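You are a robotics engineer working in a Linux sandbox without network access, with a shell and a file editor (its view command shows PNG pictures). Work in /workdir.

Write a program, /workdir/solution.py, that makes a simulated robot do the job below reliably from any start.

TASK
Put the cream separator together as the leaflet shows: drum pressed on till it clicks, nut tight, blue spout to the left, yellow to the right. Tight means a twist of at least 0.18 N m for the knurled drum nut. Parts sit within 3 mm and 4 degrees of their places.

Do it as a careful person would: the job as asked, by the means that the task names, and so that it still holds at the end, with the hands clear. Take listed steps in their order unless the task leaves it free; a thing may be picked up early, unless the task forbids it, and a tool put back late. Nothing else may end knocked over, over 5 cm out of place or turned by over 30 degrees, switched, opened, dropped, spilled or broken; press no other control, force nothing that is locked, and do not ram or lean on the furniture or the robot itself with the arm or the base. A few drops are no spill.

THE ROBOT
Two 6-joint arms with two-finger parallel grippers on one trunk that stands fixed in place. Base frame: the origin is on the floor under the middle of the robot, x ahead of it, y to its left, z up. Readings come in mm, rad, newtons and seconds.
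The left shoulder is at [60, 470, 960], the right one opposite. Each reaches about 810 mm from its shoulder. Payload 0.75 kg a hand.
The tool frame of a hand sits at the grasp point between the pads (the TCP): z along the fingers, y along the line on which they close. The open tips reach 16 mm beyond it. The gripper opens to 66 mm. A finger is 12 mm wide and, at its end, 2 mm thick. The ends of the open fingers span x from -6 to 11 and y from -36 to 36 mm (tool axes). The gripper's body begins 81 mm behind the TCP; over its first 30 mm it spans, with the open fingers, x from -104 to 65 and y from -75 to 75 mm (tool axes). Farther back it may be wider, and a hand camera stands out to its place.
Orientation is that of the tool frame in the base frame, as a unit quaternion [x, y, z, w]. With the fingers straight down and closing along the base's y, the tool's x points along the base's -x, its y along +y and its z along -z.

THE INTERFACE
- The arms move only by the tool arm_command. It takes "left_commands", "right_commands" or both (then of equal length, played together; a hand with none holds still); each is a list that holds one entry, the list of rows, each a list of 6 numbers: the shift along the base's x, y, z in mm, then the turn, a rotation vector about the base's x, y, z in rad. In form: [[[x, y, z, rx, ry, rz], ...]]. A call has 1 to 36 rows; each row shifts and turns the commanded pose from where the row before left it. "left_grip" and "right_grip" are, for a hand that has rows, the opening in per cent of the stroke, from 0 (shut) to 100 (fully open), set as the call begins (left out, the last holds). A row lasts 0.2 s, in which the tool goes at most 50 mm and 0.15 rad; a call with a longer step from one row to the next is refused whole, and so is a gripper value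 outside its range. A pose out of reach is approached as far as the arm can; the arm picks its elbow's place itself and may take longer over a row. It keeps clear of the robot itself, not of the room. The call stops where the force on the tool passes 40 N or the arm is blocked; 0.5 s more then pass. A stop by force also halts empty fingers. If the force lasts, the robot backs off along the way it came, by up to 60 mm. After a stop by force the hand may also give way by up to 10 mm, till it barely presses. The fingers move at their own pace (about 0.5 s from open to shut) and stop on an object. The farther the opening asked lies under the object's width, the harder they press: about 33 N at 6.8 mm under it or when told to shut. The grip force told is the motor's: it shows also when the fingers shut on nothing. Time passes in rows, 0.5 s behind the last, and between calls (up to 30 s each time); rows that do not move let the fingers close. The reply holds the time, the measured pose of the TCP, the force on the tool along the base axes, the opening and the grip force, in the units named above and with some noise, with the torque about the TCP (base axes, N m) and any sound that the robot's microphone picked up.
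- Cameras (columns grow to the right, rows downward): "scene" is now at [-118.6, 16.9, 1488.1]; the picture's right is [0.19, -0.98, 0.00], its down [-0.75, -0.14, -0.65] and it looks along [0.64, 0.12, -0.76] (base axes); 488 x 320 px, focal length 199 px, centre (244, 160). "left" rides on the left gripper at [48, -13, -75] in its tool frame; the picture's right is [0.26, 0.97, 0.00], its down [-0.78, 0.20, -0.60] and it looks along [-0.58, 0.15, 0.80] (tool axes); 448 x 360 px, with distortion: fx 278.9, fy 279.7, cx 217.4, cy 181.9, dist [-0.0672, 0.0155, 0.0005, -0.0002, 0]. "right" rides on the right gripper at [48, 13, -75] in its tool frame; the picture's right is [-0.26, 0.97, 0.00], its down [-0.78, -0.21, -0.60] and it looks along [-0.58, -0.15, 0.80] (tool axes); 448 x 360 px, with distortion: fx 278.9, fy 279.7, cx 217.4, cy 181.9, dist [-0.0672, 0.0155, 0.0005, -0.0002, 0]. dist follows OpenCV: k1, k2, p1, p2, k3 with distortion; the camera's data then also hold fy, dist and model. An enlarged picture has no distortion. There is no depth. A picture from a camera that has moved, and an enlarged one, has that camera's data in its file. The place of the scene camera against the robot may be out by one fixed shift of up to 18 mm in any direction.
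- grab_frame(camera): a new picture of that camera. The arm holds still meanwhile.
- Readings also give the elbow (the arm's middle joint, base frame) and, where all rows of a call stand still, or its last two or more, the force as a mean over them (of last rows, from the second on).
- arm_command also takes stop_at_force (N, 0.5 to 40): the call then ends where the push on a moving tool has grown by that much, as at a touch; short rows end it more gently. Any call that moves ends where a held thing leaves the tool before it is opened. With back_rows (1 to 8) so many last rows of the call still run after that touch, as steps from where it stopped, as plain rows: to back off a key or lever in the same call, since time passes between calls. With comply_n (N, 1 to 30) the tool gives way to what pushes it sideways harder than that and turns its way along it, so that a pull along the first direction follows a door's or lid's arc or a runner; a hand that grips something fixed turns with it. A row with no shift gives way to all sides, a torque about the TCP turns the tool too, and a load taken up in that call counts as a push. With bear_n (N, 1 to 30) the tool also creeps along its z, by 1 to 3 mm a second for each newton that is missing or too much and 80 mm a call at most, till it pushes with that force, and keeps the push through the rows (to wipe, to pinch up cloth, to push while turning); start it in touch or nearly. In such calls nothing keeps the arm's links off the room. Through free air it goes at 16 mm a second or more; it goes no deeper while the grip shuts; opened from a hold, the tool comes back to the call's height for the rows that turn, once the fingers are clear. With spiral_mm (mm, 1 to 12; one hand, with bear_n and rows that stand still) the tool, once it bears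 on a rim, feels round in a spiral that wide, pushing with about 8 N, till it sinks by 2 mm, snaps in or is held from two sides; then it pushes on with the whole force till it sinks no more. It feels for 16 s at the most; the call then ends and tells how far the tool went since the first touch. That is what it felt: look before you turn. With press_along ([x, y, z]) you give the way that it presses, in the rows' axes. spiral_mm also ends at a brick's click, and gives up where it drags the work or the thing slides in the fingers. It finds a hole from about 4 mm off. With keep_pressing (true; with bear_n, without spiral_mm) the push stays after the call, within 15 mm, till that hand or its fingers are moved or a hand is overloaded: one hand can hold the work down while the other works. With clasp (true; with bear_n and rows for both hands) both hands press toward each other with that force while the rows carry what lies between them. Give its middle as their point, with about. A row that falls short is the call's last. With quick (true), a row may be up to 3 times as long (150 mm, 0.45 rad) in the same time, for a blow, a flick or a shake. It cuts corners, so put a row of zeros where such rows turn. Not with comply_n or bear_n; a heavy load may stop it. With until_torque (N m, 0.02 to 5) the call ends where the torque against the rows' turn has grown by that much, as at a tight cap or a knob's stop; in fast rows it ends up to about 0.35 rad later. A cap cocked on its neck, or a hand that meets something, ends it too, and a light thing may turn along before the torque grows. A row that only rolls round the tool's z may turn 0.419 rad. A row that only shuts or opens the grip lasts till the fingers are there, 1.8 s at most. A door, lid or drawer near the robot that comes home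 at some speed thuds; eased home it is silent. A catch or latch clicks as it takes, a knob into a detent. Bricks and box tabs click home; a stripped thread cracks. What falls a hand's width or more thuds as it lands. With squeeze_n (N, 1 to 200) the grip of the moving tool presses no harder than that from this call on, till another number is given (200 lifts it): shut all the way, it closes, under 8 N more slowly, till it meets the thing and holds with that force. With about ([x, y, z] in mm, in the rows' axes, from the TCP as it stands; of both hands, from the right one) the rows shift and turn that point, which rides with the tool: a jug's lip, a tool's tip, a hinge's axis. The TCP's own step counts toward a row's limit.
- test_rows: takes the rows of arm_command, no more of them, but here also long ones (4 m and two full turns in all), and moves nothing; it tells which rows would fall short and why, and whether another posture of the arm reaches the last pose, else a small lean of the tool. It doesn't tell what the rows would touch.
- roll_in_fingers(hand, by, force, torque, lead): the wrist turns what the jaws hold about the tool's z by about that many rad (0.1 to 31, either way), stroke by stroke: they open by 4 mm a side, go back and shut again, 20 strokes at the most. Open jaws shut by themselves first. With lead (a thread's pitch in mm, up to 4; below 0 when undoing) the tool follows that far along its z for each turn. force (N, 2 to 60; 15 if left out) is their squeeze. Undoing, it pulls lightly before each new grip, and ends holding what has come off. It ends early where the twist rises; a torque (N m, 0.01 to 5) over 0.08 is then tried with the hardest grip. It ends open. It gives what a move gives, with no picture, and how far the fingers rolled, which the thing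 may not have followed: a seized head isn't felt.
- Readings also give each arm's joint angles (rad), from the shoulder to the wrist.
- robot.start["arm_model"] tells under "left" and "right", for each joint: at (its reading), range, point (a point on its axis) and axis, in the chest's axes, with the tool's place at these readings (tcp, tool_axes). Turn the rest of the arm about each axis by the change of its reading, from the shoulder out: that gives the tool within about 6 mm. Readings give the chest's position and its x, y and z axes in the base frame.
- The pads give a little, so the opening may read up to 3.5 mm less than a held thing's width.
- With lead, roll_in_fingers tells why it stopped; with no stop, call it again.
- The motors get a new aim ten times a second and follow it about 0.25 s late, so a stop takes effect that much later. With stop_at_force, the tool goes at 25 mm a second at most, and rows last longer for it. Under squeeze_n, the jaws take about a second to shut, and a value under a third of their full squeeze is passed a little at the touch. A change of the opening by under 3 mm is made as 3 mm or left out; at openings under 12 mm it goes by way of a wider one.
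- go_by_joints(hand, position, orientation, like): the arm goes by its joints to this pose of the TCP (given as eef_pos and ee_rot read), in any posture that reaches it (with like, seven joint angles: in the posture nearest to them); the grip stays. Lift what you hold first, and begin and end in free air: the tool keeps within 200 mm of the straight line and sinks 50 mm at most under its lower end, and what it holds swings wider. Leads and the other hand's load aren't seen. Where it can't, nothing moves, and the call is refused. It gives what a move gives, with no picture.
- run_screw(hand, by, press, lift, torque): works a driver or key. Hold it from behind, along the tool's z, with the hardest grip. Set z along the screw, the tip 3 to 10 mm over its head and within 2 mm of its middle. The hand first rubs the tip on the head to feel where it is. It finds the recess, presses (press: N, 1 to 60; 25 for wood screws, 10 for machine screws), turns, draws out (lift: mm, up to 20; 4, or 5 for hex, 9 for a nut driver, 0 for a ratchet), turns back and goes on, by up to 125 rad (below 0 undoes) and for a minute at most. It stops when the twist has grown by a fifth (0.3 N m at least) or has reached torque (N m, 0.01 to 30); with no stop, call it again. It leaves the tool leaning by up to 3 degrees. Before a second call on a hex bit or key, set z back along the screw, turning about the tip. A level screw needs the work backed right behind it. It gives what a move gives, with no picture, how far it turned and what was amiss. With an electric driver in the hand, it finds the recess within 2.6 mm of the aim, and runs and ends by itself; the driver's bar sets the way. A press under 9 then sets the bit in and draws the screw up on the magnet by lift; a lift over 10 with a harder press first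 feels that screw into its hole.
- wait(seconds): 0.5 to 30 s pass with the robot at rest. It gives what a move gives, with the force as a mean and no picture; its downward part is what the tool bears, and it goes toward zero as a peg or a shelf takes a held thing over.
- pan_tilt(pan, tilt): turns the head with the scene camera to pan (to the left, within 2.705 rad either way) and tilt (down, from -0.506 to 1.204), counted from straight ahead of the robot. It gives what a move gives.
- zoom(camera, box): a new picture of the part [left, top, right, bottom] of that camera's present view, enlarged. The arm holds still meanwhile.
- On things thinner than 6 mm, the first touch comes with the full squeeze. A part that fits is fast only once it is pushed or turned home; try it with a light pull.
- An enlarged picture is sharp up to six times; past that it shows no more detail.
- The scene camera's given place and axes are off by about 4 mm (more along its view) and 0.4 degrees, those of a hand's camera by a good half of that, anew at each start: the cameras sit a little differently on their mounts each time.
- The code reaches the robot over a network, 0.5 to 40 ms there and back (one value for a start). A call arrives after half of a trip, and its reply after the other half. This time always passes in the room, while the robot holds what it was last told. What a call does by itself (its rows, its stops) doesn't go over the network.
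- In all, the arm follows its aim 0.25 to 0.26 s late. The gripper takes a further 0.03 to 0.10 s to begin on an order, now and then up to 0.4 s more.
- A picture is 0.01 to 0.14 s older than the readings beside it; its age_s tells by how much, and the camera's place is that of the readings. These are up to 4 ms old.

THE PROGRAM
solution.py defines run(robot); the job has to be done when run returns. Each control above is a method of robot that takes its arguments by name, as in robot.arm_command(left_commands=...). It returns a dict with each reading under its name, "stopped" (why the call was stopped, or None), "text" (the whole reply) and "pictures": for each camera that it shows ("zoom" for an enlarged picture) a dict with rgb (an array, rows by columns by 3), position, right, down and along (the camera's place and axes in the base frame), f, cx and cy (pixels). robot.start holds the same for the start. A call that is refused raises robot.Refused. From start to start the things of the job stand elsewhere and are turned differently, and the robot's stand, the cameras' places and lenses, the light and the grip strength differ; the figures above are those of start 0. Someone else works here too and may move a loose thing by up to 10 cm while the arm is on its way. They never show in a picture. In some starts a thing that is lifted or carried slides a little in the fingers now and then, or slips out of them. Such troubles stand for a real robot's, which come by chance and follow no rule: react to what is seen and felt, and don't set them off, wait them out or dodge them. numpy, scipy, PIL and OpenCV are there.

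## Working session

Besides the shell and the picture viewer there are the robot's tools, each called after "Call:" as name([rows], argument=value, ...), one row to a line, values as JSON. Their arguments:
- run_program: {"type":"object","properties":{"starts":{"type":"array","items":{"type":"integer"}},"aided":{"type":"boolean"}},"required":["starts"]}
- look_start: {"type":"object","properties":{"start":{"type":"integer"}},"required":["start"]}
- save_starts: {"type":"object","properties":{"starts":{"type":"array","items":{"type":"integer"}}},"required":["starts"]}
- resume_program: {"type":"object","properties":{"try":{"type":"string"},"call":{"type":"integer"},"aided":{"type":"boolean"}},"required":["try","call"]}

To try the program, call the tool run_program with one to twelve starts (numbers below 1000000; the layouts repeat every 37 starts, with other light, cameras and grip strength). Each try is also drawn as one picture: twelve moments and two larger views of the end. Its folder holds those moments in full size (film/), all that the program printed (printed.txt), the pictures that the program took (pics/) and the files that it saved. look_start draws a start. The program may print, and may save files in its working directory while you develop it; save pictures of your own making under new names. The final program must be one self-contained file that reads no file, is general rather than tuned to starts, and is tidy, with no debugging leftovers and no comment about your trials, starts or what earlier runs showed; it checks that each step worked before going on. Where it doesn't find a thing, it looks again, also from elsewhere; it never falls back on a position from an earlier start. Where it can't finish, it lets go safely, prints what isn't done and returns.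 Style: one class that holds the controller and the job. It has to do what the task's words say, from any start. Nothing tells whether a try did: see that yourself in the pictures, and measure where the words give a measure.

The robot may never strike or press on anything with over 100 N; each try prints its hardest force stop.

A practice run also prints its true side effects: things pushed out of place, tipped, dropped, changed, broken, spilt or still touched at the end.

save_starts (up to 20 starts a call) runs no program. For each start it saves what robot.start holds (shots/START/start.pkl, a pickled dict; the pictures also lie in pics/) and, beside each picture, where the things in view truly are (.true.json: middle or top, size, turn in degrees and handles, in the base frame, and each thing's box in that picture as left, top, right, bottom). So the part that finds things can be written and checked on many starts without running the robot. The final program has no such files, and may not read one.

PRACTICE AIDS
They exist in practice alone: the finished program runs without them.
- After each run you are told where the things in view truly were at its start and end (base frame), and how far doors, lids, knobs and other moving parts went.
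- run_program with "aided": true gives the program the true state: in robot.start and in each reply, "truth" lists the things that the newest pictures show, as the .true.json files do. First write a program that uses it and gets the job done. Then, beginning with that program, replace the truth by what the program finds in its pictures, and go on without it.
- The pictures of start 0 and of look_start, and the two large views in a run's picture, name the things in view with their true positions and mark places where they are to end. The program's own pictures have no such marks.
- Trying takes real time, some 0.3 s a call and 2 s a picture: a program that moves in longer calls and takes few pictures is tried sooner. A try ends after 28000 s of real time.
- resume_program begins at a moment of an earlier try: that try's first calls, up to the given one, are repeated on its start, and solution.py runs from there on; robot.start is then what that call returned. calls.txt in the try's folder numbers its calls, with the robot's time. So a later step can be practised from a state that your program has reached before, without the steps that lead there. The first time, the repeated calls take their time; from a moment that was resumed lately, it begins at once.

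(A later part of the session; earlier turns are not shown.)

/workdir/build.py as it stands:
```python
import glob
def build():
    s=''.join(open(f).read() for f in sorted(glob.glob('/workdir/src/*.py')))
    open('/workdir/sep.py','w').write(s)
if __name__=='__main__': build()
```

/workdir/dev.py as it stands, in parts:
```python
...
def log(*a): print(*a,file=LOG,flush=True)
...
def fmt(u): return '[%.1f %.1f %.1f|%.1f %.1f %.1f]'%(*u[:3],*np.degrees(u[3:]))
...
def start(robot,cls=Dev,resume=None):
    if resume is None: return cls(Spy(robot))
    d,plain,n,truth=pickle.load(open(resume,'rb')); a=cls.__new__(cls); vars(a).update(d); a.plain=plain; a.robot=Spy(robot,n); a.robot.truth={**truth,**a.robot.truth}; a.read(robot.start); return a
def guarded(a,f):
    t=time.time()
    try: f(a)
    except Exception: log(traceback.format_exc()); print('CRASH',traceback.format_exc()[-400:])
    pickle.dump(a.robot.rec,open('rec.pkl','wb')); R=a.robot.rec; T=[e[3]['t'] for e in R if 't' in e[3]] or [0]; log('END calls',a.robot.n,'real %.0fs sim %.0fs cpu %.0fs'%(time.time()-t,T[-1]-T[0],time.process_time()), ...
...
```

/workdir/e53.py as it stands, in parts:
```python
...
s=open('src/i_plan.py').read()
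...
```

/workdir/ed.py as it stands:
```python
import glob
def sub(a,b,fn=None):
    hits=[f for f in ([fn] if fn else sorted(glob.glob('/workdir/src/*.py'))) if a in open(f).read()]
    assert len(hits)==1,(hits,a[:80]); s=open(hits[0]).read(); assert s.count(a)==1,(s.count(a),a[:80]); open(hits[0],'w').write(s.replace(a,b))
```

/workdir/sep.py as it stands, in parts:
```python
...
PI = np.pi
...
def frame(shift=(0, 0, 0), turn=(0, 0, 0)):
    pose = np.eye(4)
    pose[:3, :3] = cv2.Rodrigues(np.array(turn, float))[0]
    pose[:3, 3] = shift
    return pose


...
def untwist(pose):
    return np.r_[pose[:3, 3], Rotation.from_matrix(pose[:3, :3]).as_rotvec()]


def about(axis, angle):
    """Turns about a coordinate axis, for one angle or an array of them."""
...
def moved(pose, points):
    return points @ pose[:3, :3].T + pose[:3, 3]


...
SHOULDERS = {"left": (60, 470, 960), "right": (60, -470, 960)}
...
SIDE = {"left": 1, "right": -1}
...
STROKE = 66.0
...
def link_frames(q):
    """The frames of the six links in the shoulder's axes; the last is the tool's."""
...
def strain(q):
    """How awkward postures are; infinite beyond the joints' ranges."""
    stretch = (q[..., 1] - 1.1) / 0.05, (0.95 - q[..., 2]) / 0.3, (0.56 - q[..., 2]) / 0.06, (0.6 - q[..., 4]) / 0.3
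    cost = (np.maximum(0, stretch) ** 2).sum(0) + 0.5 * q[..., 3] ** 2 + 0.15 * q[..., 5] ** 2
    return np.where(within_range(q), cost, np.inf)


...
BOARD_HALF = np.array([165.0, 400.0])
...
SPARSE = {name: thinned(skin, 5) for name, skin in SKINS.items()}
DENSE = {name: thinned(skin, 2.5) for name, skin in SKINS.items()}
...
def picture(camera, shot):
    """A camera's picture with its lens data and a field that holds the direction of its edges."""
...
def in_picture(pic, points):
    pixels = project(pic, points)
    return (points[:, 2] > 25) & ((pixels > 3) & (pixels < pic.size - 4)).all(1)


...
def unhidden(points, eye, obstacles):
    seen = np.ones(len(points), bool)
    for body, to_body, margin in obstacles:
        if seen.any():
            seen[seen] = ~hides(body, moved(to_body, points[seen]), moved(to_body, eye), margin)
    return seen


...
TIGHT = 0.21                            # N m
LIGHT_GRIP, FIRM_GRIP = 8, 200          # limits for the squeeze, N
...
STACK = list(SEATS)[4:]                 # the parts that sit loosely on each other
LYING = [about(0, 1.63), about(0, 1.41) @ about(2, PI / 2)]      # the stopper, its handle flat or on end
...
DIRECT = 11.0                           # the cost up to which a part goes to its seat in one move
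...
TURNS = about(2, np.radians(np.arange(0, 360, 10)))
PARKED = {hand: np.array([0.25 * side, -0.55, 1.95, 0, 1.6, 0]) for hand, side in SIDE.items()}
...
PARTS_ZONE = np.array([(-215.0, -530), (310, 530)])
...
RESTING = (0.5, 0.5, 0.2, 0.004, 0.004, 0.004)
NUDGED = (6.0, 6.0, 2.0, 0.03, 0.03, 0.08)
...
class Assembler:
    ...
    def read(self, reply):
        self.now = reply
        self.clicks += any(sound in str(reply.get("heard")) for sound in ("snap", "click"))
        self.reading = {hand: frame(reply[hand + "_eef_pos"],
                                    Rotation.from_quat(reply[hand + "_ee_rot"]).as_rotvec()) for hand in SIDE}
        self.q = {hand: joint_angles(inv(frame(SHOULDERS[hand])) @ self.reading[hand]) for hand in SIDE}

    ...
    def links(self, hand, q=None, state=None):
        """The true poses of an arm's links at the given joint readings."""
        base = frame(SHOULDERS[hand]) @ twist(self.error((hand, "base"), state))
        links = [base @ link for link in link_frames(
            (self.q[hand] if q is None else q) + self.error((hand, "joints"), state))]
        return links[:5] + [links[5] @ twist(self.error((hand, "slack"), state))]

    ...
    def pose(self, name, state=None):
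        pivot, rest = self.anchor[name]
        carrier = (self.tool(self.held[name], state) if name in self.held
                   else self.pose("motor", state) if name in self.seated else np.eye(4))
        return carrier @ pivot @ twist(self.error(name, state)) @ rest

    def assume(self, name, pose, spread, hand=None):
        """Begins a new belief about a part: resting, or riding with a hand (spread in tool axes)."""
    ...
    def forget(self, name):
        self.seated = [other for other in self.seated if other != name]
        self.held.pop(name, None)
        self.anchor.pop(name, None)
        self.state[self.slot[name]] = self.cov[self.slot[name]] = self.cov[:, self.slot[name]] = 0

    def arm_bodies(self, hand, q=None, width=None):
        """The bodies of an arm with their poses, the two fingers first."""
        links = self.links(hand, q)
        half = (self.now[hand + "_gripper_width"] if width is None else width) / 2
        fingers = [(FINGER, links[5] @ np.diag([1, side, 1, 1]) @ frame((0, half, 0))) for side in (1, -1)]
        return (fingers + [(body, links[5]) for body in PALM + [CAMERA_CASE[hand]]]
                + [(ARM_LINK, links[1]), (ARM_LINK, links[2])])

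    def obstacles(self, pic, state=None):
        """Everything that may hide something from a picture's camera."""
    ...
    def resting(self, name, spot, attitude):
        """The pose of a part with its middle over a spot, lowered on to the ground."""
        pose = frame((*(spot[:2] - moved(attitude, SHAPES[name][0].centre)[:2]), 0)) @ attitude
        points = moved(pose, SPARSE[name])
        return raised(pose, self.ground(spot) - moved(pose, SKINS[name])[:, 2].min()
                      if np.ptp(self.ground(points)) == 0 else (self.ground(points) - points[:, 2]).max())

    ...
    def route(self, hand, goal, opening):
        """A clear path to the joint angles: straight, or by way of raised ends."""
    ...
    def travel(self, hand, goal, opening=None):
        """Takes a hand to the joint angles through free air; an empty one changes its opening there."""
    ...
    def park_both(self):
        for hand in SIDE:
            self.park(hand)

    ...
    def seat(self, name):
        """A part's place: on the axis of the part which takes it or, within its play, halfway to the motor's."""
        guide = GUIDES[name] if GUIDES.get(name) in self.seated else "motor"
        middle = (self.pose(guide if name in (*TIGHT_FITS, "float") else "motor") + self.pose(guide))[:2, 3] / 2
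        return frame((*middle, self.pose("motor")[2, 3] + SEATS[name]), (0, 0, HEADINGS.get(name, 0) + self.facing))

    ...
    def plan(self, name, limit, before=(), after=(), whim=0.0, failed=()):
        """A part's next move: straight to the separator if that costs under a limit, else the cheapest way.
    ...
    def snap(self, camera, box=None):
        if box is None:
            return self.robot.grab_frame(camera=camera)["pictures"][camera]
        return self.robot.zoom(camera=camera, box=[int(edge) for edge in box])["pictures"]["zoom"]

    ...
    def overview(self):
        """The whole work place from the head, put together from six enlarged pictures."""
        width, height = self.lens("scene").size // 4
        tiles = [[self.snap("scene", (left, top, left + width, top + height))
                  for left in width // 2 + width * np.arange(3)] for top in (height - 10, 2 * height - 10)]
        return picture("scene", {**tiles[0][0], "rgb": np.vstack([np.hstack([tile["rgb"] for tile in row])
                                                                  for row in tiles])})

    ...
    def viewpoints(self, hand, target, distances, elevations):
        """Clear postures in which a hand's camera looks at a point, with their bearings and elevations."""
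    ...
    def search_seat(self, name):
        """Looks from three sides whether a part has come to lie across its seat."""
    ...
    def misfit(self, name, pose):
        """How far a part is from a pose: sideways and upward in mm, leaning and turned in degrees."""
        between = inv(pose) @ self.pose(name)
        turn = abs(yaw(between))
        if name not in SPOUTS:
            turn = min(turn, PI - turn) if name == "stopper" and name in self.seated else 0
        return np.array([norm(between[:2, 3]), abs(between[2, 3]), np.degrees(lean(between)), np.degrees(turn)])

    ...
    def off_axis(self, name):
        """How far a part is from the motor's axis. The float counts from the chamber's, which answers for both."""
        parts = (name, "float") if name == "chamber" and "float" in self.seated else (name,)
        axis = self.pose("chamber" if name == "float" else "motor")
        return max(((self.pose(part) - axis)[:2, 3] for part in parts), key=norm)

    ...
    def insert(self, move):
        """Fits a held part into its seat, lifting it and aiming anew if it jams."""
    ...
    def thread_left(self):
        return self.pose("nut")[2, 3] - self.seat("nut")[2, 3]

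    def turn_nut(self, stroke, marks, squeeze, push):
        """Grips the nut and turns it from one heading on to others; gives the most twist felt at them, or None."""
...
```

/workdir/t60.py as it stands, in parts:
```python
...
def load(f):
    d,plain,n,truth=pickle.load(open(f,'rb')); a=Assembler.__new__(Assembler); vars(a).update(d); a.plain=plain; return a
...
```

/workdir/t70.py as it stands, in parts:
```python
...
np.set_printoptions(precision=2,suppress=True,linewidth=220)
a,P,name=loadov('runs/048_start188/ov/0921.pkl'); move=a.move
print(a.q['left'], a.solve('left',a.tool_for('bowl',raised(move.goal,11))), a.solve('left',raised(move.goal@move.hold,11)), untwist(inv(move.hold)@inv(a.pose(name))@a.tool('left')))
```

```bash
cd /workdir; cat > t61.py <<'E'
from t60 import *
import copy
part=int(sys.argv[1]); rng=np.random.default_rng(part)
f=['runs/047_start183/ck_sto1015.pkl',sorted(glob.glob('runs/048_start221/ck_sto*.pkl'))[-1]][part]
for k in range(36):
    a=load(f); M=a.pose('motor')[:3,3]
    r=rng.uniform(95,170); ph=rng.uniform(-PI,PI); lying=k%3>0
    att=about(2,rng.uniform(0,2*PI))@(LYING[0] if lying else np.eye(4))
    P=a.resting('stopper',np.r_[M[:2]+r*np.array([np.cos(ph),np.sin(ph)]),0],att)
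    pts=moved(P,SPARSE['stopper'])
    if norm(pts[:,:2]-M[:2],axis=1).min()<74 or norm(pts[:,:2]-a.pose('holder')[:2,3],axis=1).min()<18: continue
    a.assume('stopper',P,RESTING); t=time.time()
    m=a.plan('stopper',DIRECT); r2=''
    if m is None:
        stack=[moved(a.pose('bowl'),DENSE['bowl'])]; keep=a.pose('bowl'); a.forget('bowl')
        e=a.plan('stopper',0,(),stack); r2='nobowl '+str(e and round(e.cost,1))
    print('r %.0f ph %.0f lying %d'%(r,np.degrees(ph),lying),m and round(m.cost,1),r2,'%.0fs'%(time.time()-t),flush=True)
E
export OMP_NUM_THREADS=1; (python t61.py 0 > /tmp/o0 2>&1 & python t61.py 1 > /tmp/o1 2>&1; wait); cat /tmp/o0 /tmp/o1 | sort -k6,6n -k4,4n
```

```text
r 109 ph -151 lying 0 8.2  1s
r 120 ph -126 lying 0 2.5  0s
r 116 ph -122 lying 0 3.7  0s
r 147 ph -116 lying 0 5.2  0s
r 162 ph -98 lying 0 2.1  0s
r 110 ph -86 lying 0 19.3  2s
r 143 ph -83 lying 0 2.1  1s
r 139 ph -72 lying 0 4.9  0s
r 117 ph -28 lying 0 16.1  2s
r 162 ph -28 lying 0 8.0  0s
r 157 ph -7 lying 0 9.9  0s
r 133 ph 4 lying 0 None nobowl None 5s
r 98 ph 10 lying 0 None nobowl None 8s
r 132 ph 11 lying 0 None nobowl None 5s
r 149 ph 55 lying 0 12.9  3s
r 97 ph 91 lying 0 6.5  0s
r 113 ph 97 lying 0 None nobowl None 10s
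r 165 ph 114 lying 0 2.5  0s
r 149 ph 121 lying 0 3.0  0s
r 131 ph 140 lying 0 2.2  0s
r 133 ph 162 lying 0 4.8  1s
r 128 ph 164 lying 0 2.1  0s
r 165 ph 168 lying 0 2.2  0s
r 116 ph -177 lying 1 16.8  5s
r 159 ph -168 lying 1 14.5  3s
r 157 ph -157 lying 1 14.5  3s
r 165 ph -139 lying 1 14.1  3s
r 134 ph -138 lying 1 3.3  0s
r 167 ph -126 lying 1 16.8  3s
r 154 ph -111 lying 1 4.9  0s
r 125 ph -109 lying 1 3.5  0s
r 155 ph -97 lying 1 3.5  0s
r 139 ph -86 lying 1 None nobowl None 5s
r 166 ph -68 lying 1 18.4  4s
r 140 ph -58 lying 1 None nobowl 23.4 6s
r 107 ph -45 lying 1 None nobowl None 5s
r 141 ph -42 lying 1 4.3  0s
r 147 ph -40 lying 1 None nobowl None 6s
r 157 ph -33 lying 1 None nobowl None 5s
r 135 ph -21 lying 1 None nobowl None 5s
r 166 ph -14 lying 1 None nobowl None 4s
r 116 ph -5 lying 1 None nobowl None 5s
r 149 ph 9 lying 1 None nobowl None 4s
r 121 ph 16 lying 1 None nobowl None 4s
r 122 ph 26 lying 1 None nobowl None 4s
r 153 ph 41 lying 1 None nobowl None 5s
r 127 ph 43 lying 1 None nobowl None 4s
r 160 ph 48 lying 1 None nobowl None 4s
r 140 ph 83 lying 1 15.2  3s
r 126 ph 84 lying 1 15.4  3s
r 106 ph 115 lying 1 6.6  0s
r 101 ph 120 lying 1 4.1  0s
r 160 ph 136 lying 1 6.1  0s
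r 157 ph 139 lying 1 7.0  0s
r 155 ph 152 lying 1 19.5  4s
r 110 ph 159 lying 1 None nobowl 20.3 8s
r 106 ph 170 lying 1 None nobowl 17.3 6s
r 160 ph 173 lying 1 5.1  0s
```

```bash
cd /workdir; PYTHONPATH=. python - <<'E'
from ed import sub
sub('''    def search_for(self, name, overview):
        """Looks for a part with the hands' cameras, from one place after another."""
        if name in self.handled and name != "stopper" and self.search_seat(name):
            return True
        self.park_both()
        middle = self.pose("board")[:3, 3]
        for spot, hand in itertools.product(((170, 0, 0), (0, 250, 0), (0, -250, 0), (-100, 0, 0)), SIDE):
            views = self.viewpoints(hand, middle + spot, (380, 460), np.radians((35, 45, 55)))
            view = min(views, key=lambda view: strain(view.q) - 2 * view.elevation, default=None)
            if view and self.travel(hand, view.q, STROKE):
                pic = picture(hand, self.snap(hand))
''','''    def coverage(self, hand, q, spots):
        """How well a hand's camera would show each of some points from a posture."""
        lens, camera = self.lens(hand), self.links(hand, q)[5] @ self.plain[hand][1]
        fingers = [(body, inv(pose), 2.5) for body, pose in self.arm_bodies(hand, q, STROKE)[:2]]
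        seen = in_picture(lens, moved(inv(camera), spots))
        seen[seen] = unhidden(spots[seen], camera[:3, 3], fingers + self.obstacles(lens))
        return seen * np.minimum(350 / norm(spots - camera[:3, 3], axis=1), 1) ** 2

    def lookouts(self, overview):
        """Hands and postures from which to search, each showing the most of what the head and the others don't."""
        middle = self.pose("board")[:3, 3]
        spots = middle + np.array(list(itertools.product(*map(np.arange, *PARTS_ZONE, (25, 25)), [15])))
        hidden = ~unhidden(spots, self.camera(overview)[:3, 3], self.obstacles(overview))
        unseen = (0.15 + hidden) / (1 + (norm(spots - self.pose("motor")[:3, 3], axis=1) / 200) ** 2)
        views = [(hand, view.q, self.coverage(hand, view.q, spots)) for hand in SIDE for target in SEARCH_TARGETS
                 for view in self.viewpoints(hand, middle + (*target, 0), (300, 400), np.radians((30, 45, 60)))]
        for _ in range(min(len(views), 10)):
            hand, q, seen = views.pop(np.argmax([unseen @ seen for _, _, seen in views]))
            unseen *= 1 - 0.8 * seen
            yield hand, q

    def search_for(self, name, overview):
        """Looks for a part with the hands' cameras, from one place after another."""
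        if name in self.handled and name != "stopper" and self.search_seat(name):
            return True
        self.park_both()
        for hand, q in self.lookouts(overview):
            if self.travel(hand, q, STROKE):
                pic = picture(hand, self.snap(hand))
''')
sub('''LEAFLET_ZONE = np.array([(220.0, -500), (440, 200)])
''','''LEAFLET_ZONE = np.array([(220.0, -500), (440, 200)])
SEARCH_TARGETS = ((190, 0), (190, 170), (190, -170), (0, 280), (0, -280), (-100, 0))
''')
sub('''        """Moves the stopper aside if the finished stack would bar the way to it."""''','''        """Moves the stopper aside if the finished stack would bar the way to it, or come near to doing so."""''')
sub('''            late = self.plan("stopper", DIRECT, stack, stack)
''','''            widened = [points + 8 * way for points in stack for way in TURNS[::9, :3, 0]]
            late = self.plan("stopper", DIRECT, widened, stack)
''')
E
python build.py; ls runs/043_start72/ck_* runs/046_start128/ck_*; cat > t62.py <<'E'
from t60 import *
import matplotlib; matplotlib.use('Agg'); import matplotlib.pyplot as plt
a=load(sys.argv[1]); P=a.pose('stopper'); pts=moved(P,SPARSE['stopper'][::10]); a.forget('stopper')
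for h in SIDE: a.q[h]=PARKED[h].copy(); a.reading[h]=frame(SHOULDERS[h])@link_frames(PARKED[h])[5]
ovw=a.lens('scene'); t=time.time(); L=list(a.lookouts(ovw)); print(time.time()-t)
middle=a.pose('board')[:3,3]; spots=middle+np.array(list(itertools.product(*map(np.arange,*PARTS_ZONE,(15,15)),[15])))
fig,ax=plt.subplots(2,5,figsize=(18,6))
for (h,q),x in zip(L,ax.ravel()):
    c=a.coverage(h,q,spots); x.scatter(-spots[:,1],spots[:,0],c=c,s=14,vmin=0,vmax=1); e=(a.links(h,q)[5]@a.plain[h][1])[:3,3]; x.plot(-e[1],e[0],'r*'); x.plot(-pts[:,1],pts[:,0],'m.'); x.set_aspect(1)
    x.set_title('%s z%.0f st%.1f cov%.2f route%s'%(h,e[2],strain(q),a.coverage(h,q,pts).mean(),a.route(h,q,STROKE) is not None),fontsize=9)
plt.tight_layout(); plt.savefig(sys.argv[2],dpi=80)
E
python -c "import matplotlib" 
```

```text
runs/043_start72/ck_blu526.pkl
runs/043_start72/ck_bow729.pkl
runs/043_start72/ck_bow817.pkl
runs/043_start72/ck_cha627.pkl
runs/043_start72/ck_con116.pkl
runs/043_start72/ck_cov163.pkl
runs/043_start72/ck_dru36.pkl
runs/043_start72/ck_dru53.pkl
runs/043_start72/ck_flo676.pkl
runs/043_start72/ck_nut213.pkl
runs/043_start72/ck_right.pkl
runs/043_start72/ck_sto869.pkl
runs/043_start72/ck_tighten.pkl
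runs/043_start72/ck_yel574.pkl
runs/046_start128/ck_blu1210.pkl
runs/046_start128/ck_blu544.pkl
runs/046_start128/ck_blu574.pkl
runs/046_start128/ck_bow851.pkl
runs/046_start128/ck_bow911.pkl
runs/046_start128/ck_bow988.pkl
runs/046_start128/ck_cha716.pkl
runs/046_start128/ck_con95.pkl
runs/046_start128/ck_cov146.pkl
runs/046_start128/ck_dru36.pkl
runs/046_start128/ck_flo767.pkl
runs/046_start128/ck_flo818.pkl
runs/046_start128/ck_nut196.pkl
runs/046_start128/ck_right.pkl
runs/046_start128/ck_sto1023.pkl
runs/046_start128/ck_sto1068.pkl
runs/046_start128/ck_sto1145.pkl
runs/046_start128/ck_tighten.pkl
runs/046_start128/ck_yel1260.pkl
runs/046_start128/ck_yel641.pkl
runs/046_start128/ck_yel661.pklTraceback (most recent call last):
  File "<string>", line 1, in <module>
    import matplotlib
ModuleNotFoundError: No module named 'matplotlib'
```

```bash
cd /workdir; cat > t62.py <<'E'
from t60 import *
rows=[]
for f in sys.argv[1:]:
  a=load(f); P=a.pose('stopper'); pts=moved(P,SPARSE['stopper'][::10]); a.forget('stopper')
  for h in SIDE: a.q[h]=PARKED[h].copy(); a.reading[h]=frame(SHOULDERS[h])@link_frames(PARKED[h])[5]
  ovw=a.lens('scene'); t=time.time(); L=list(a.lookouts(ovw)); print(f,time.time()-t)
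  middle=a.pose('board')[:3,3]; spots=middle+np.array(list(itertools.product(*map(np.arange,*PARTS_ZONE,(15,15)),[15])))
  px=lambda p:(int(160-(p[1]-middle[1])*0.28),int(110-(p[0]-middle[0])*0.28)); ims=[]
  for (h,q) in L:
    im=np.zeros((200,320,3),np.uint8); c=a.coverage(h,q,spots)
    for p,v in zip(spots,c): cv2.circle(im,px(p),2,(40,int(40+215*v),40),-1)
    e=(a.links(h,q)[5]@a.plain[h][1])[:3,3]; cv2.circle(im,px(e),4,(0,0,255),-1); cv2.circle(im,px(a.pose('motor')[:3,3]),18,(255,255,255),1)
    for p in pts: cv2.circle(im,px(p),1,(255,0,255),-1)
    cv2.putText(im,'%s z%.0f st%.1f cov%.2f r%d'%(h,e[2],strain(q),a.coverage(h,q,pts).mean(),a.route(h,q,STROKE) is not None),(2,12),0,0.45,(255,255,255)); ims.append(im)
  rows+=[np.hstack(ims[:5]),np.hstack(ims[5:10])]
cv2.imwrite('/tmp/a.png',np.vstack(rows))
E
OMP_NUM_THREADS=1 python t62.py runs/043_start72/ck_sto869.pkl runs/046_start128/ck_sto1023.pkl
```

```text
runs/043_start72/ck_sto869.pkl 1.131540060043335
runs/046_start128/ck_sto1023.pkl 1.175607681274414
```

View /tmp/a.png

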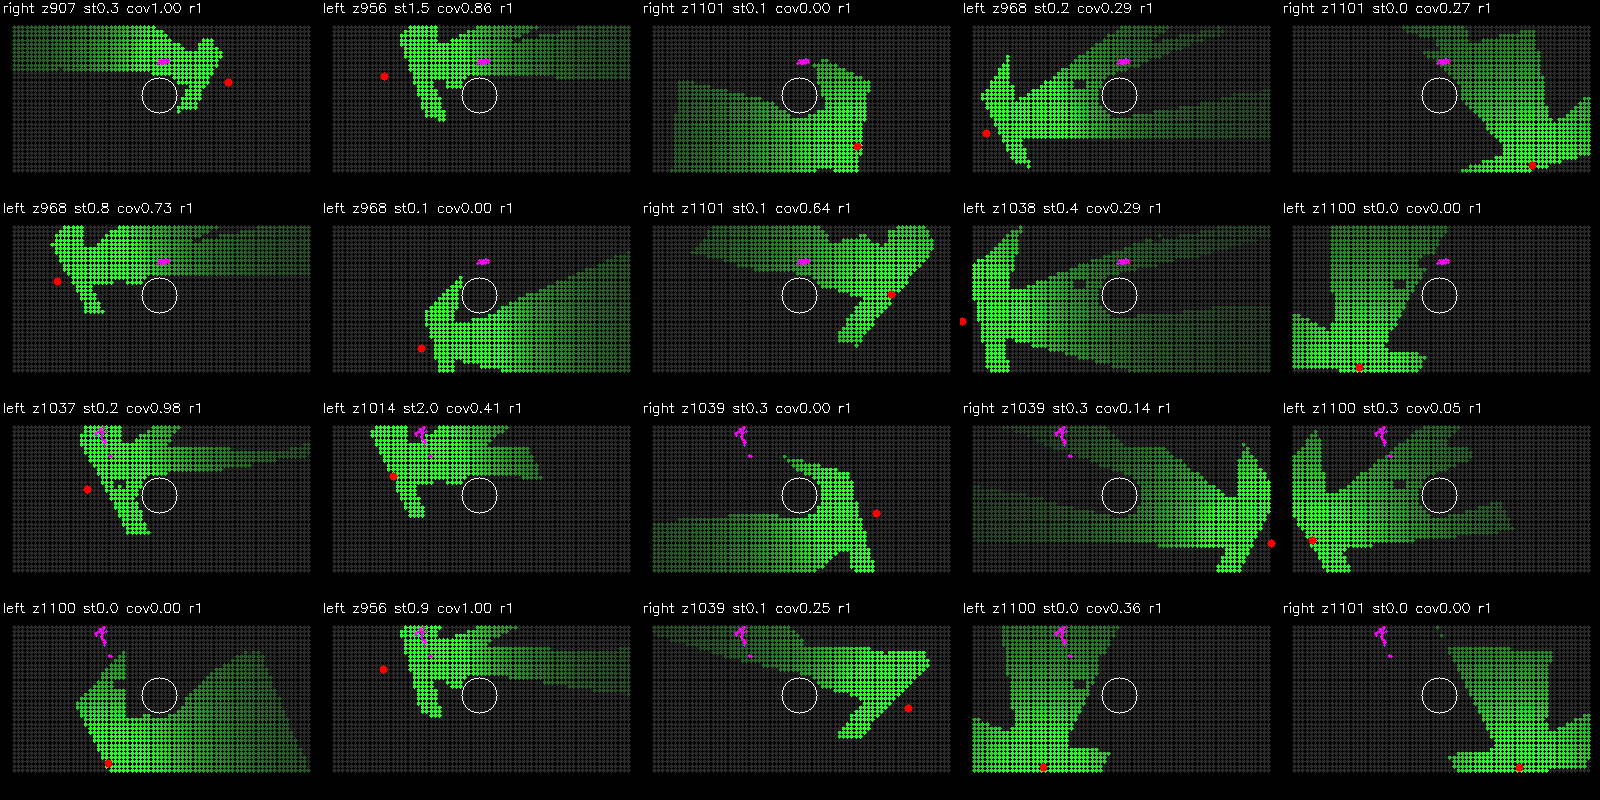

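```bash
cd /workdir; PYTHONPATH=. python - <<'E'
from ed import sub
sub('''                 for view in self.viewpoints(hand, middle + (*target, 0), (300, 400), np.radians((30, 45, 60)))]
''','''                 for view in self.viewpoints(hand, middle + (*target, 0), (340, 420), np.radians((35, 45, 60)))
                 if view.eye[2] > middle[2] + SEARCH_HEIGHT and abs(view.eye[1] - middle[1]) < BOARD_HALF[1] + 60]
''')
sub('''SEARCH_TARGETS = ((190, 0), (190, 170), (190, -170), (0, 280), (0, -280), (-100, 0))
''','''SEARCH_TARGETS = ((190, 0), (190, 170), (190, -170), (0, 280), (0, -280), (-100, 0))
SEARCH_HEIGHT = 230.0                   # of a hand's camera, for the fingers to pass over a part that isn't found yet
''')
E
python build.py; grep -n "^BOARD_HALF\|^TABLE" sep.py; sed -i "s/'%s z%.0f st%.1f cov%.2f r%d'%(h,e\[2\]/'%s z%.0f st%.1f cov%.2f r%d'%(h,min(moved(a.links(h,p)[5],a.hand_points(h,66))[:,2].min() for p in np.linspace(PARKED[h],q,15))-758/" t62.py; OMP_NUM_THREADS=1 python t62.py runs/043_start72/ck_sto869.pkl runs/046_start128/ck_sto1023.pkl
```

```text
210:TABLE, BOARD_THICKNESS = 750.0, 8.0
211:BOARD_HALF = np.array([165.0, 400.0])
runs/043_start72/ck_sto869.pkl 1.201195478439331
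runs/046_start128/ck_sto1023.pkl 1.252274990081787
```

View /tmp/a.png

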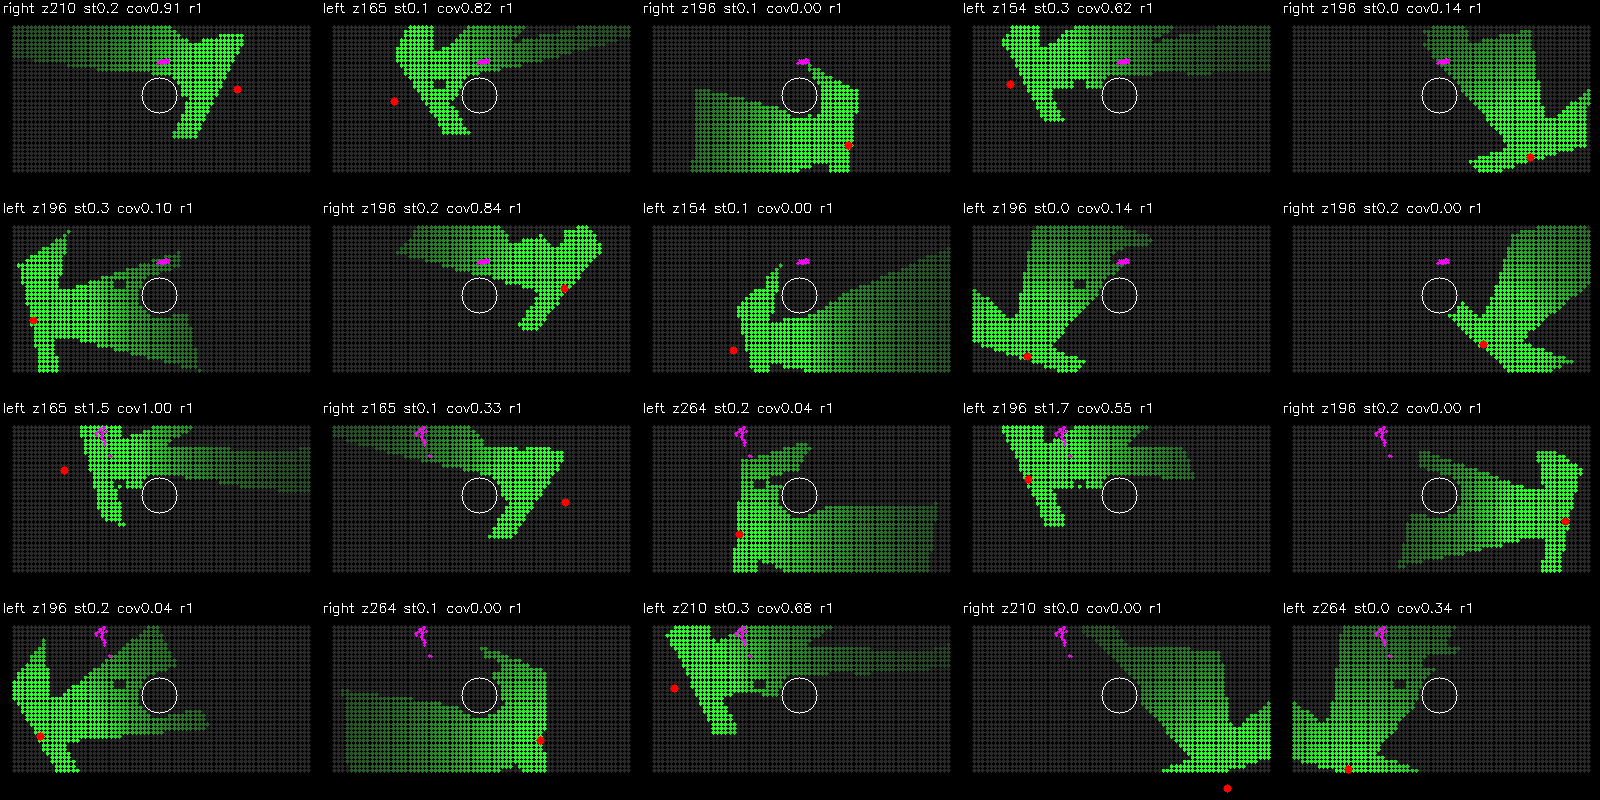

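```bash
cd /workdir; PYTHONPATH=. python - <<'E'
from ed import sub
sub('''    def screw_down(self, stroke):''','''    def try_nut(self, stroke, marks, friction):
        """Turns the nut twice with a firm grip; tells whether it held against the twist both times."""
        for _ in range(2):
            self.nut_twist = (self.turn_nut(stroke, marks, FIRM_GRIP, 2) or 0) - friction
            if self.nut_twist <= TIGHT:
                return False
        return True

    def screw_down(self, stroke):''')
sub('''            if self.thread_left() < 2.6 and all(
                    (self.turn_nut(stroke, marks, FIRM_GRIP, 2) or 0) - max(frictions[1:]) > TIGHT for _ in range(2)):
''','''            if self.thread_left() < 2.6 and self.try_nut(stroke, marks, max(frictions[1:])):
''')
sub('''        self.clicks = 0
        self.read(robot.start)''','''        self.clicks = 0
        self.nut_twist = 0.0    # what was last felt at the nut, beyond the arm's friction
        self.read(robot.start)''')
sub('''    def run(self):
        try:''','''    def report(self):
        shift = max(norm(self.off_axis(name)) for name in STACK)
        turn = max(self.misfit(name, self.seat(name))[2:].max() for name in STACK)
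        print(f"The separator is put together. The nut held {self.nut_twist:.2f} N m, and the parts over it "
              f"are seen within {shift:.1f} mm and {turn:.1f} degrees of their places.")

    def run(self):
        try:''')
sub('''            print("The separator is put together.")
''','''            self.report()
''')
E
python build.py; cat mkfull.py full.py; awk 'length>120' sep.py; python - <<'E'
import sys; sys.path.insert(0,'/workdir')
from t60 import *
for r in ('048_start188','048_start210','048_start218'):
    a=load(f'runs/{r}/ck_right.pkl'); a.nut_twist=.3; a.report()
E
```

```text
"""solution.py = sep.py with the logging wrapper appended (development only)"""
d=open('dev.py').read().replace("import sep\nfrom sep import *\n","").replace("; sys.path.insert(0,'/workdir')","")
open('solution.py','w').write(open('sep.py').read()+'\n\n'+d+"\ndef run(robot): guarded(start(robot),lambda a:a.run())\n")
import sys; sys.path.insert(0,'/workdir')
from dev import *
def run(robot): guarded(start(robot),lambda a:a.run())
The separator is put together. The nut held 0.30 N m, and the parts over it are seen within 1.8 mm and 1.3 degrees of their places.
The separator is put together. The nut held 0.30 N m, and the parts over it are seen within 1.5 mm and 0.6 degrees of their places.
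The separator is put together. The nut held 0.30 N m, and the parts over it are seen within 1.4 mm and 0.8 degrees of their places.
```

```bash
cd /workdir; PYTHONPATH=. python - <<'E'
from ed import sub
sub("and the parts over it ","and the stacked parts ")
E
python build.py; awk 'length>120' sep.py; python mkfull.py; cat >> solution.py <<'E'

class Forced(Dev):
    def put_on(s,name):
        if name=='stopper' and name in s.anchor:
            P=s.pose(name); s.park_both(); o=s.overview(); n=s.robot.n; ok=s.search_for(name,o)
            log('FORCED SEARCH',ok,'calls',s.robot.n-n,fmt(untwist(inv(P)@s.pose(name))) if ok else '')
            if not ok: s.assume(name,P,NUDGED)
        return super().put_on(name)
def run(robot): guarded(start(robot,Forced),lambda a:a.run())
E
OMP_NUM_THREADS=1 python -c "import solution"
```

```text
(no output)
```

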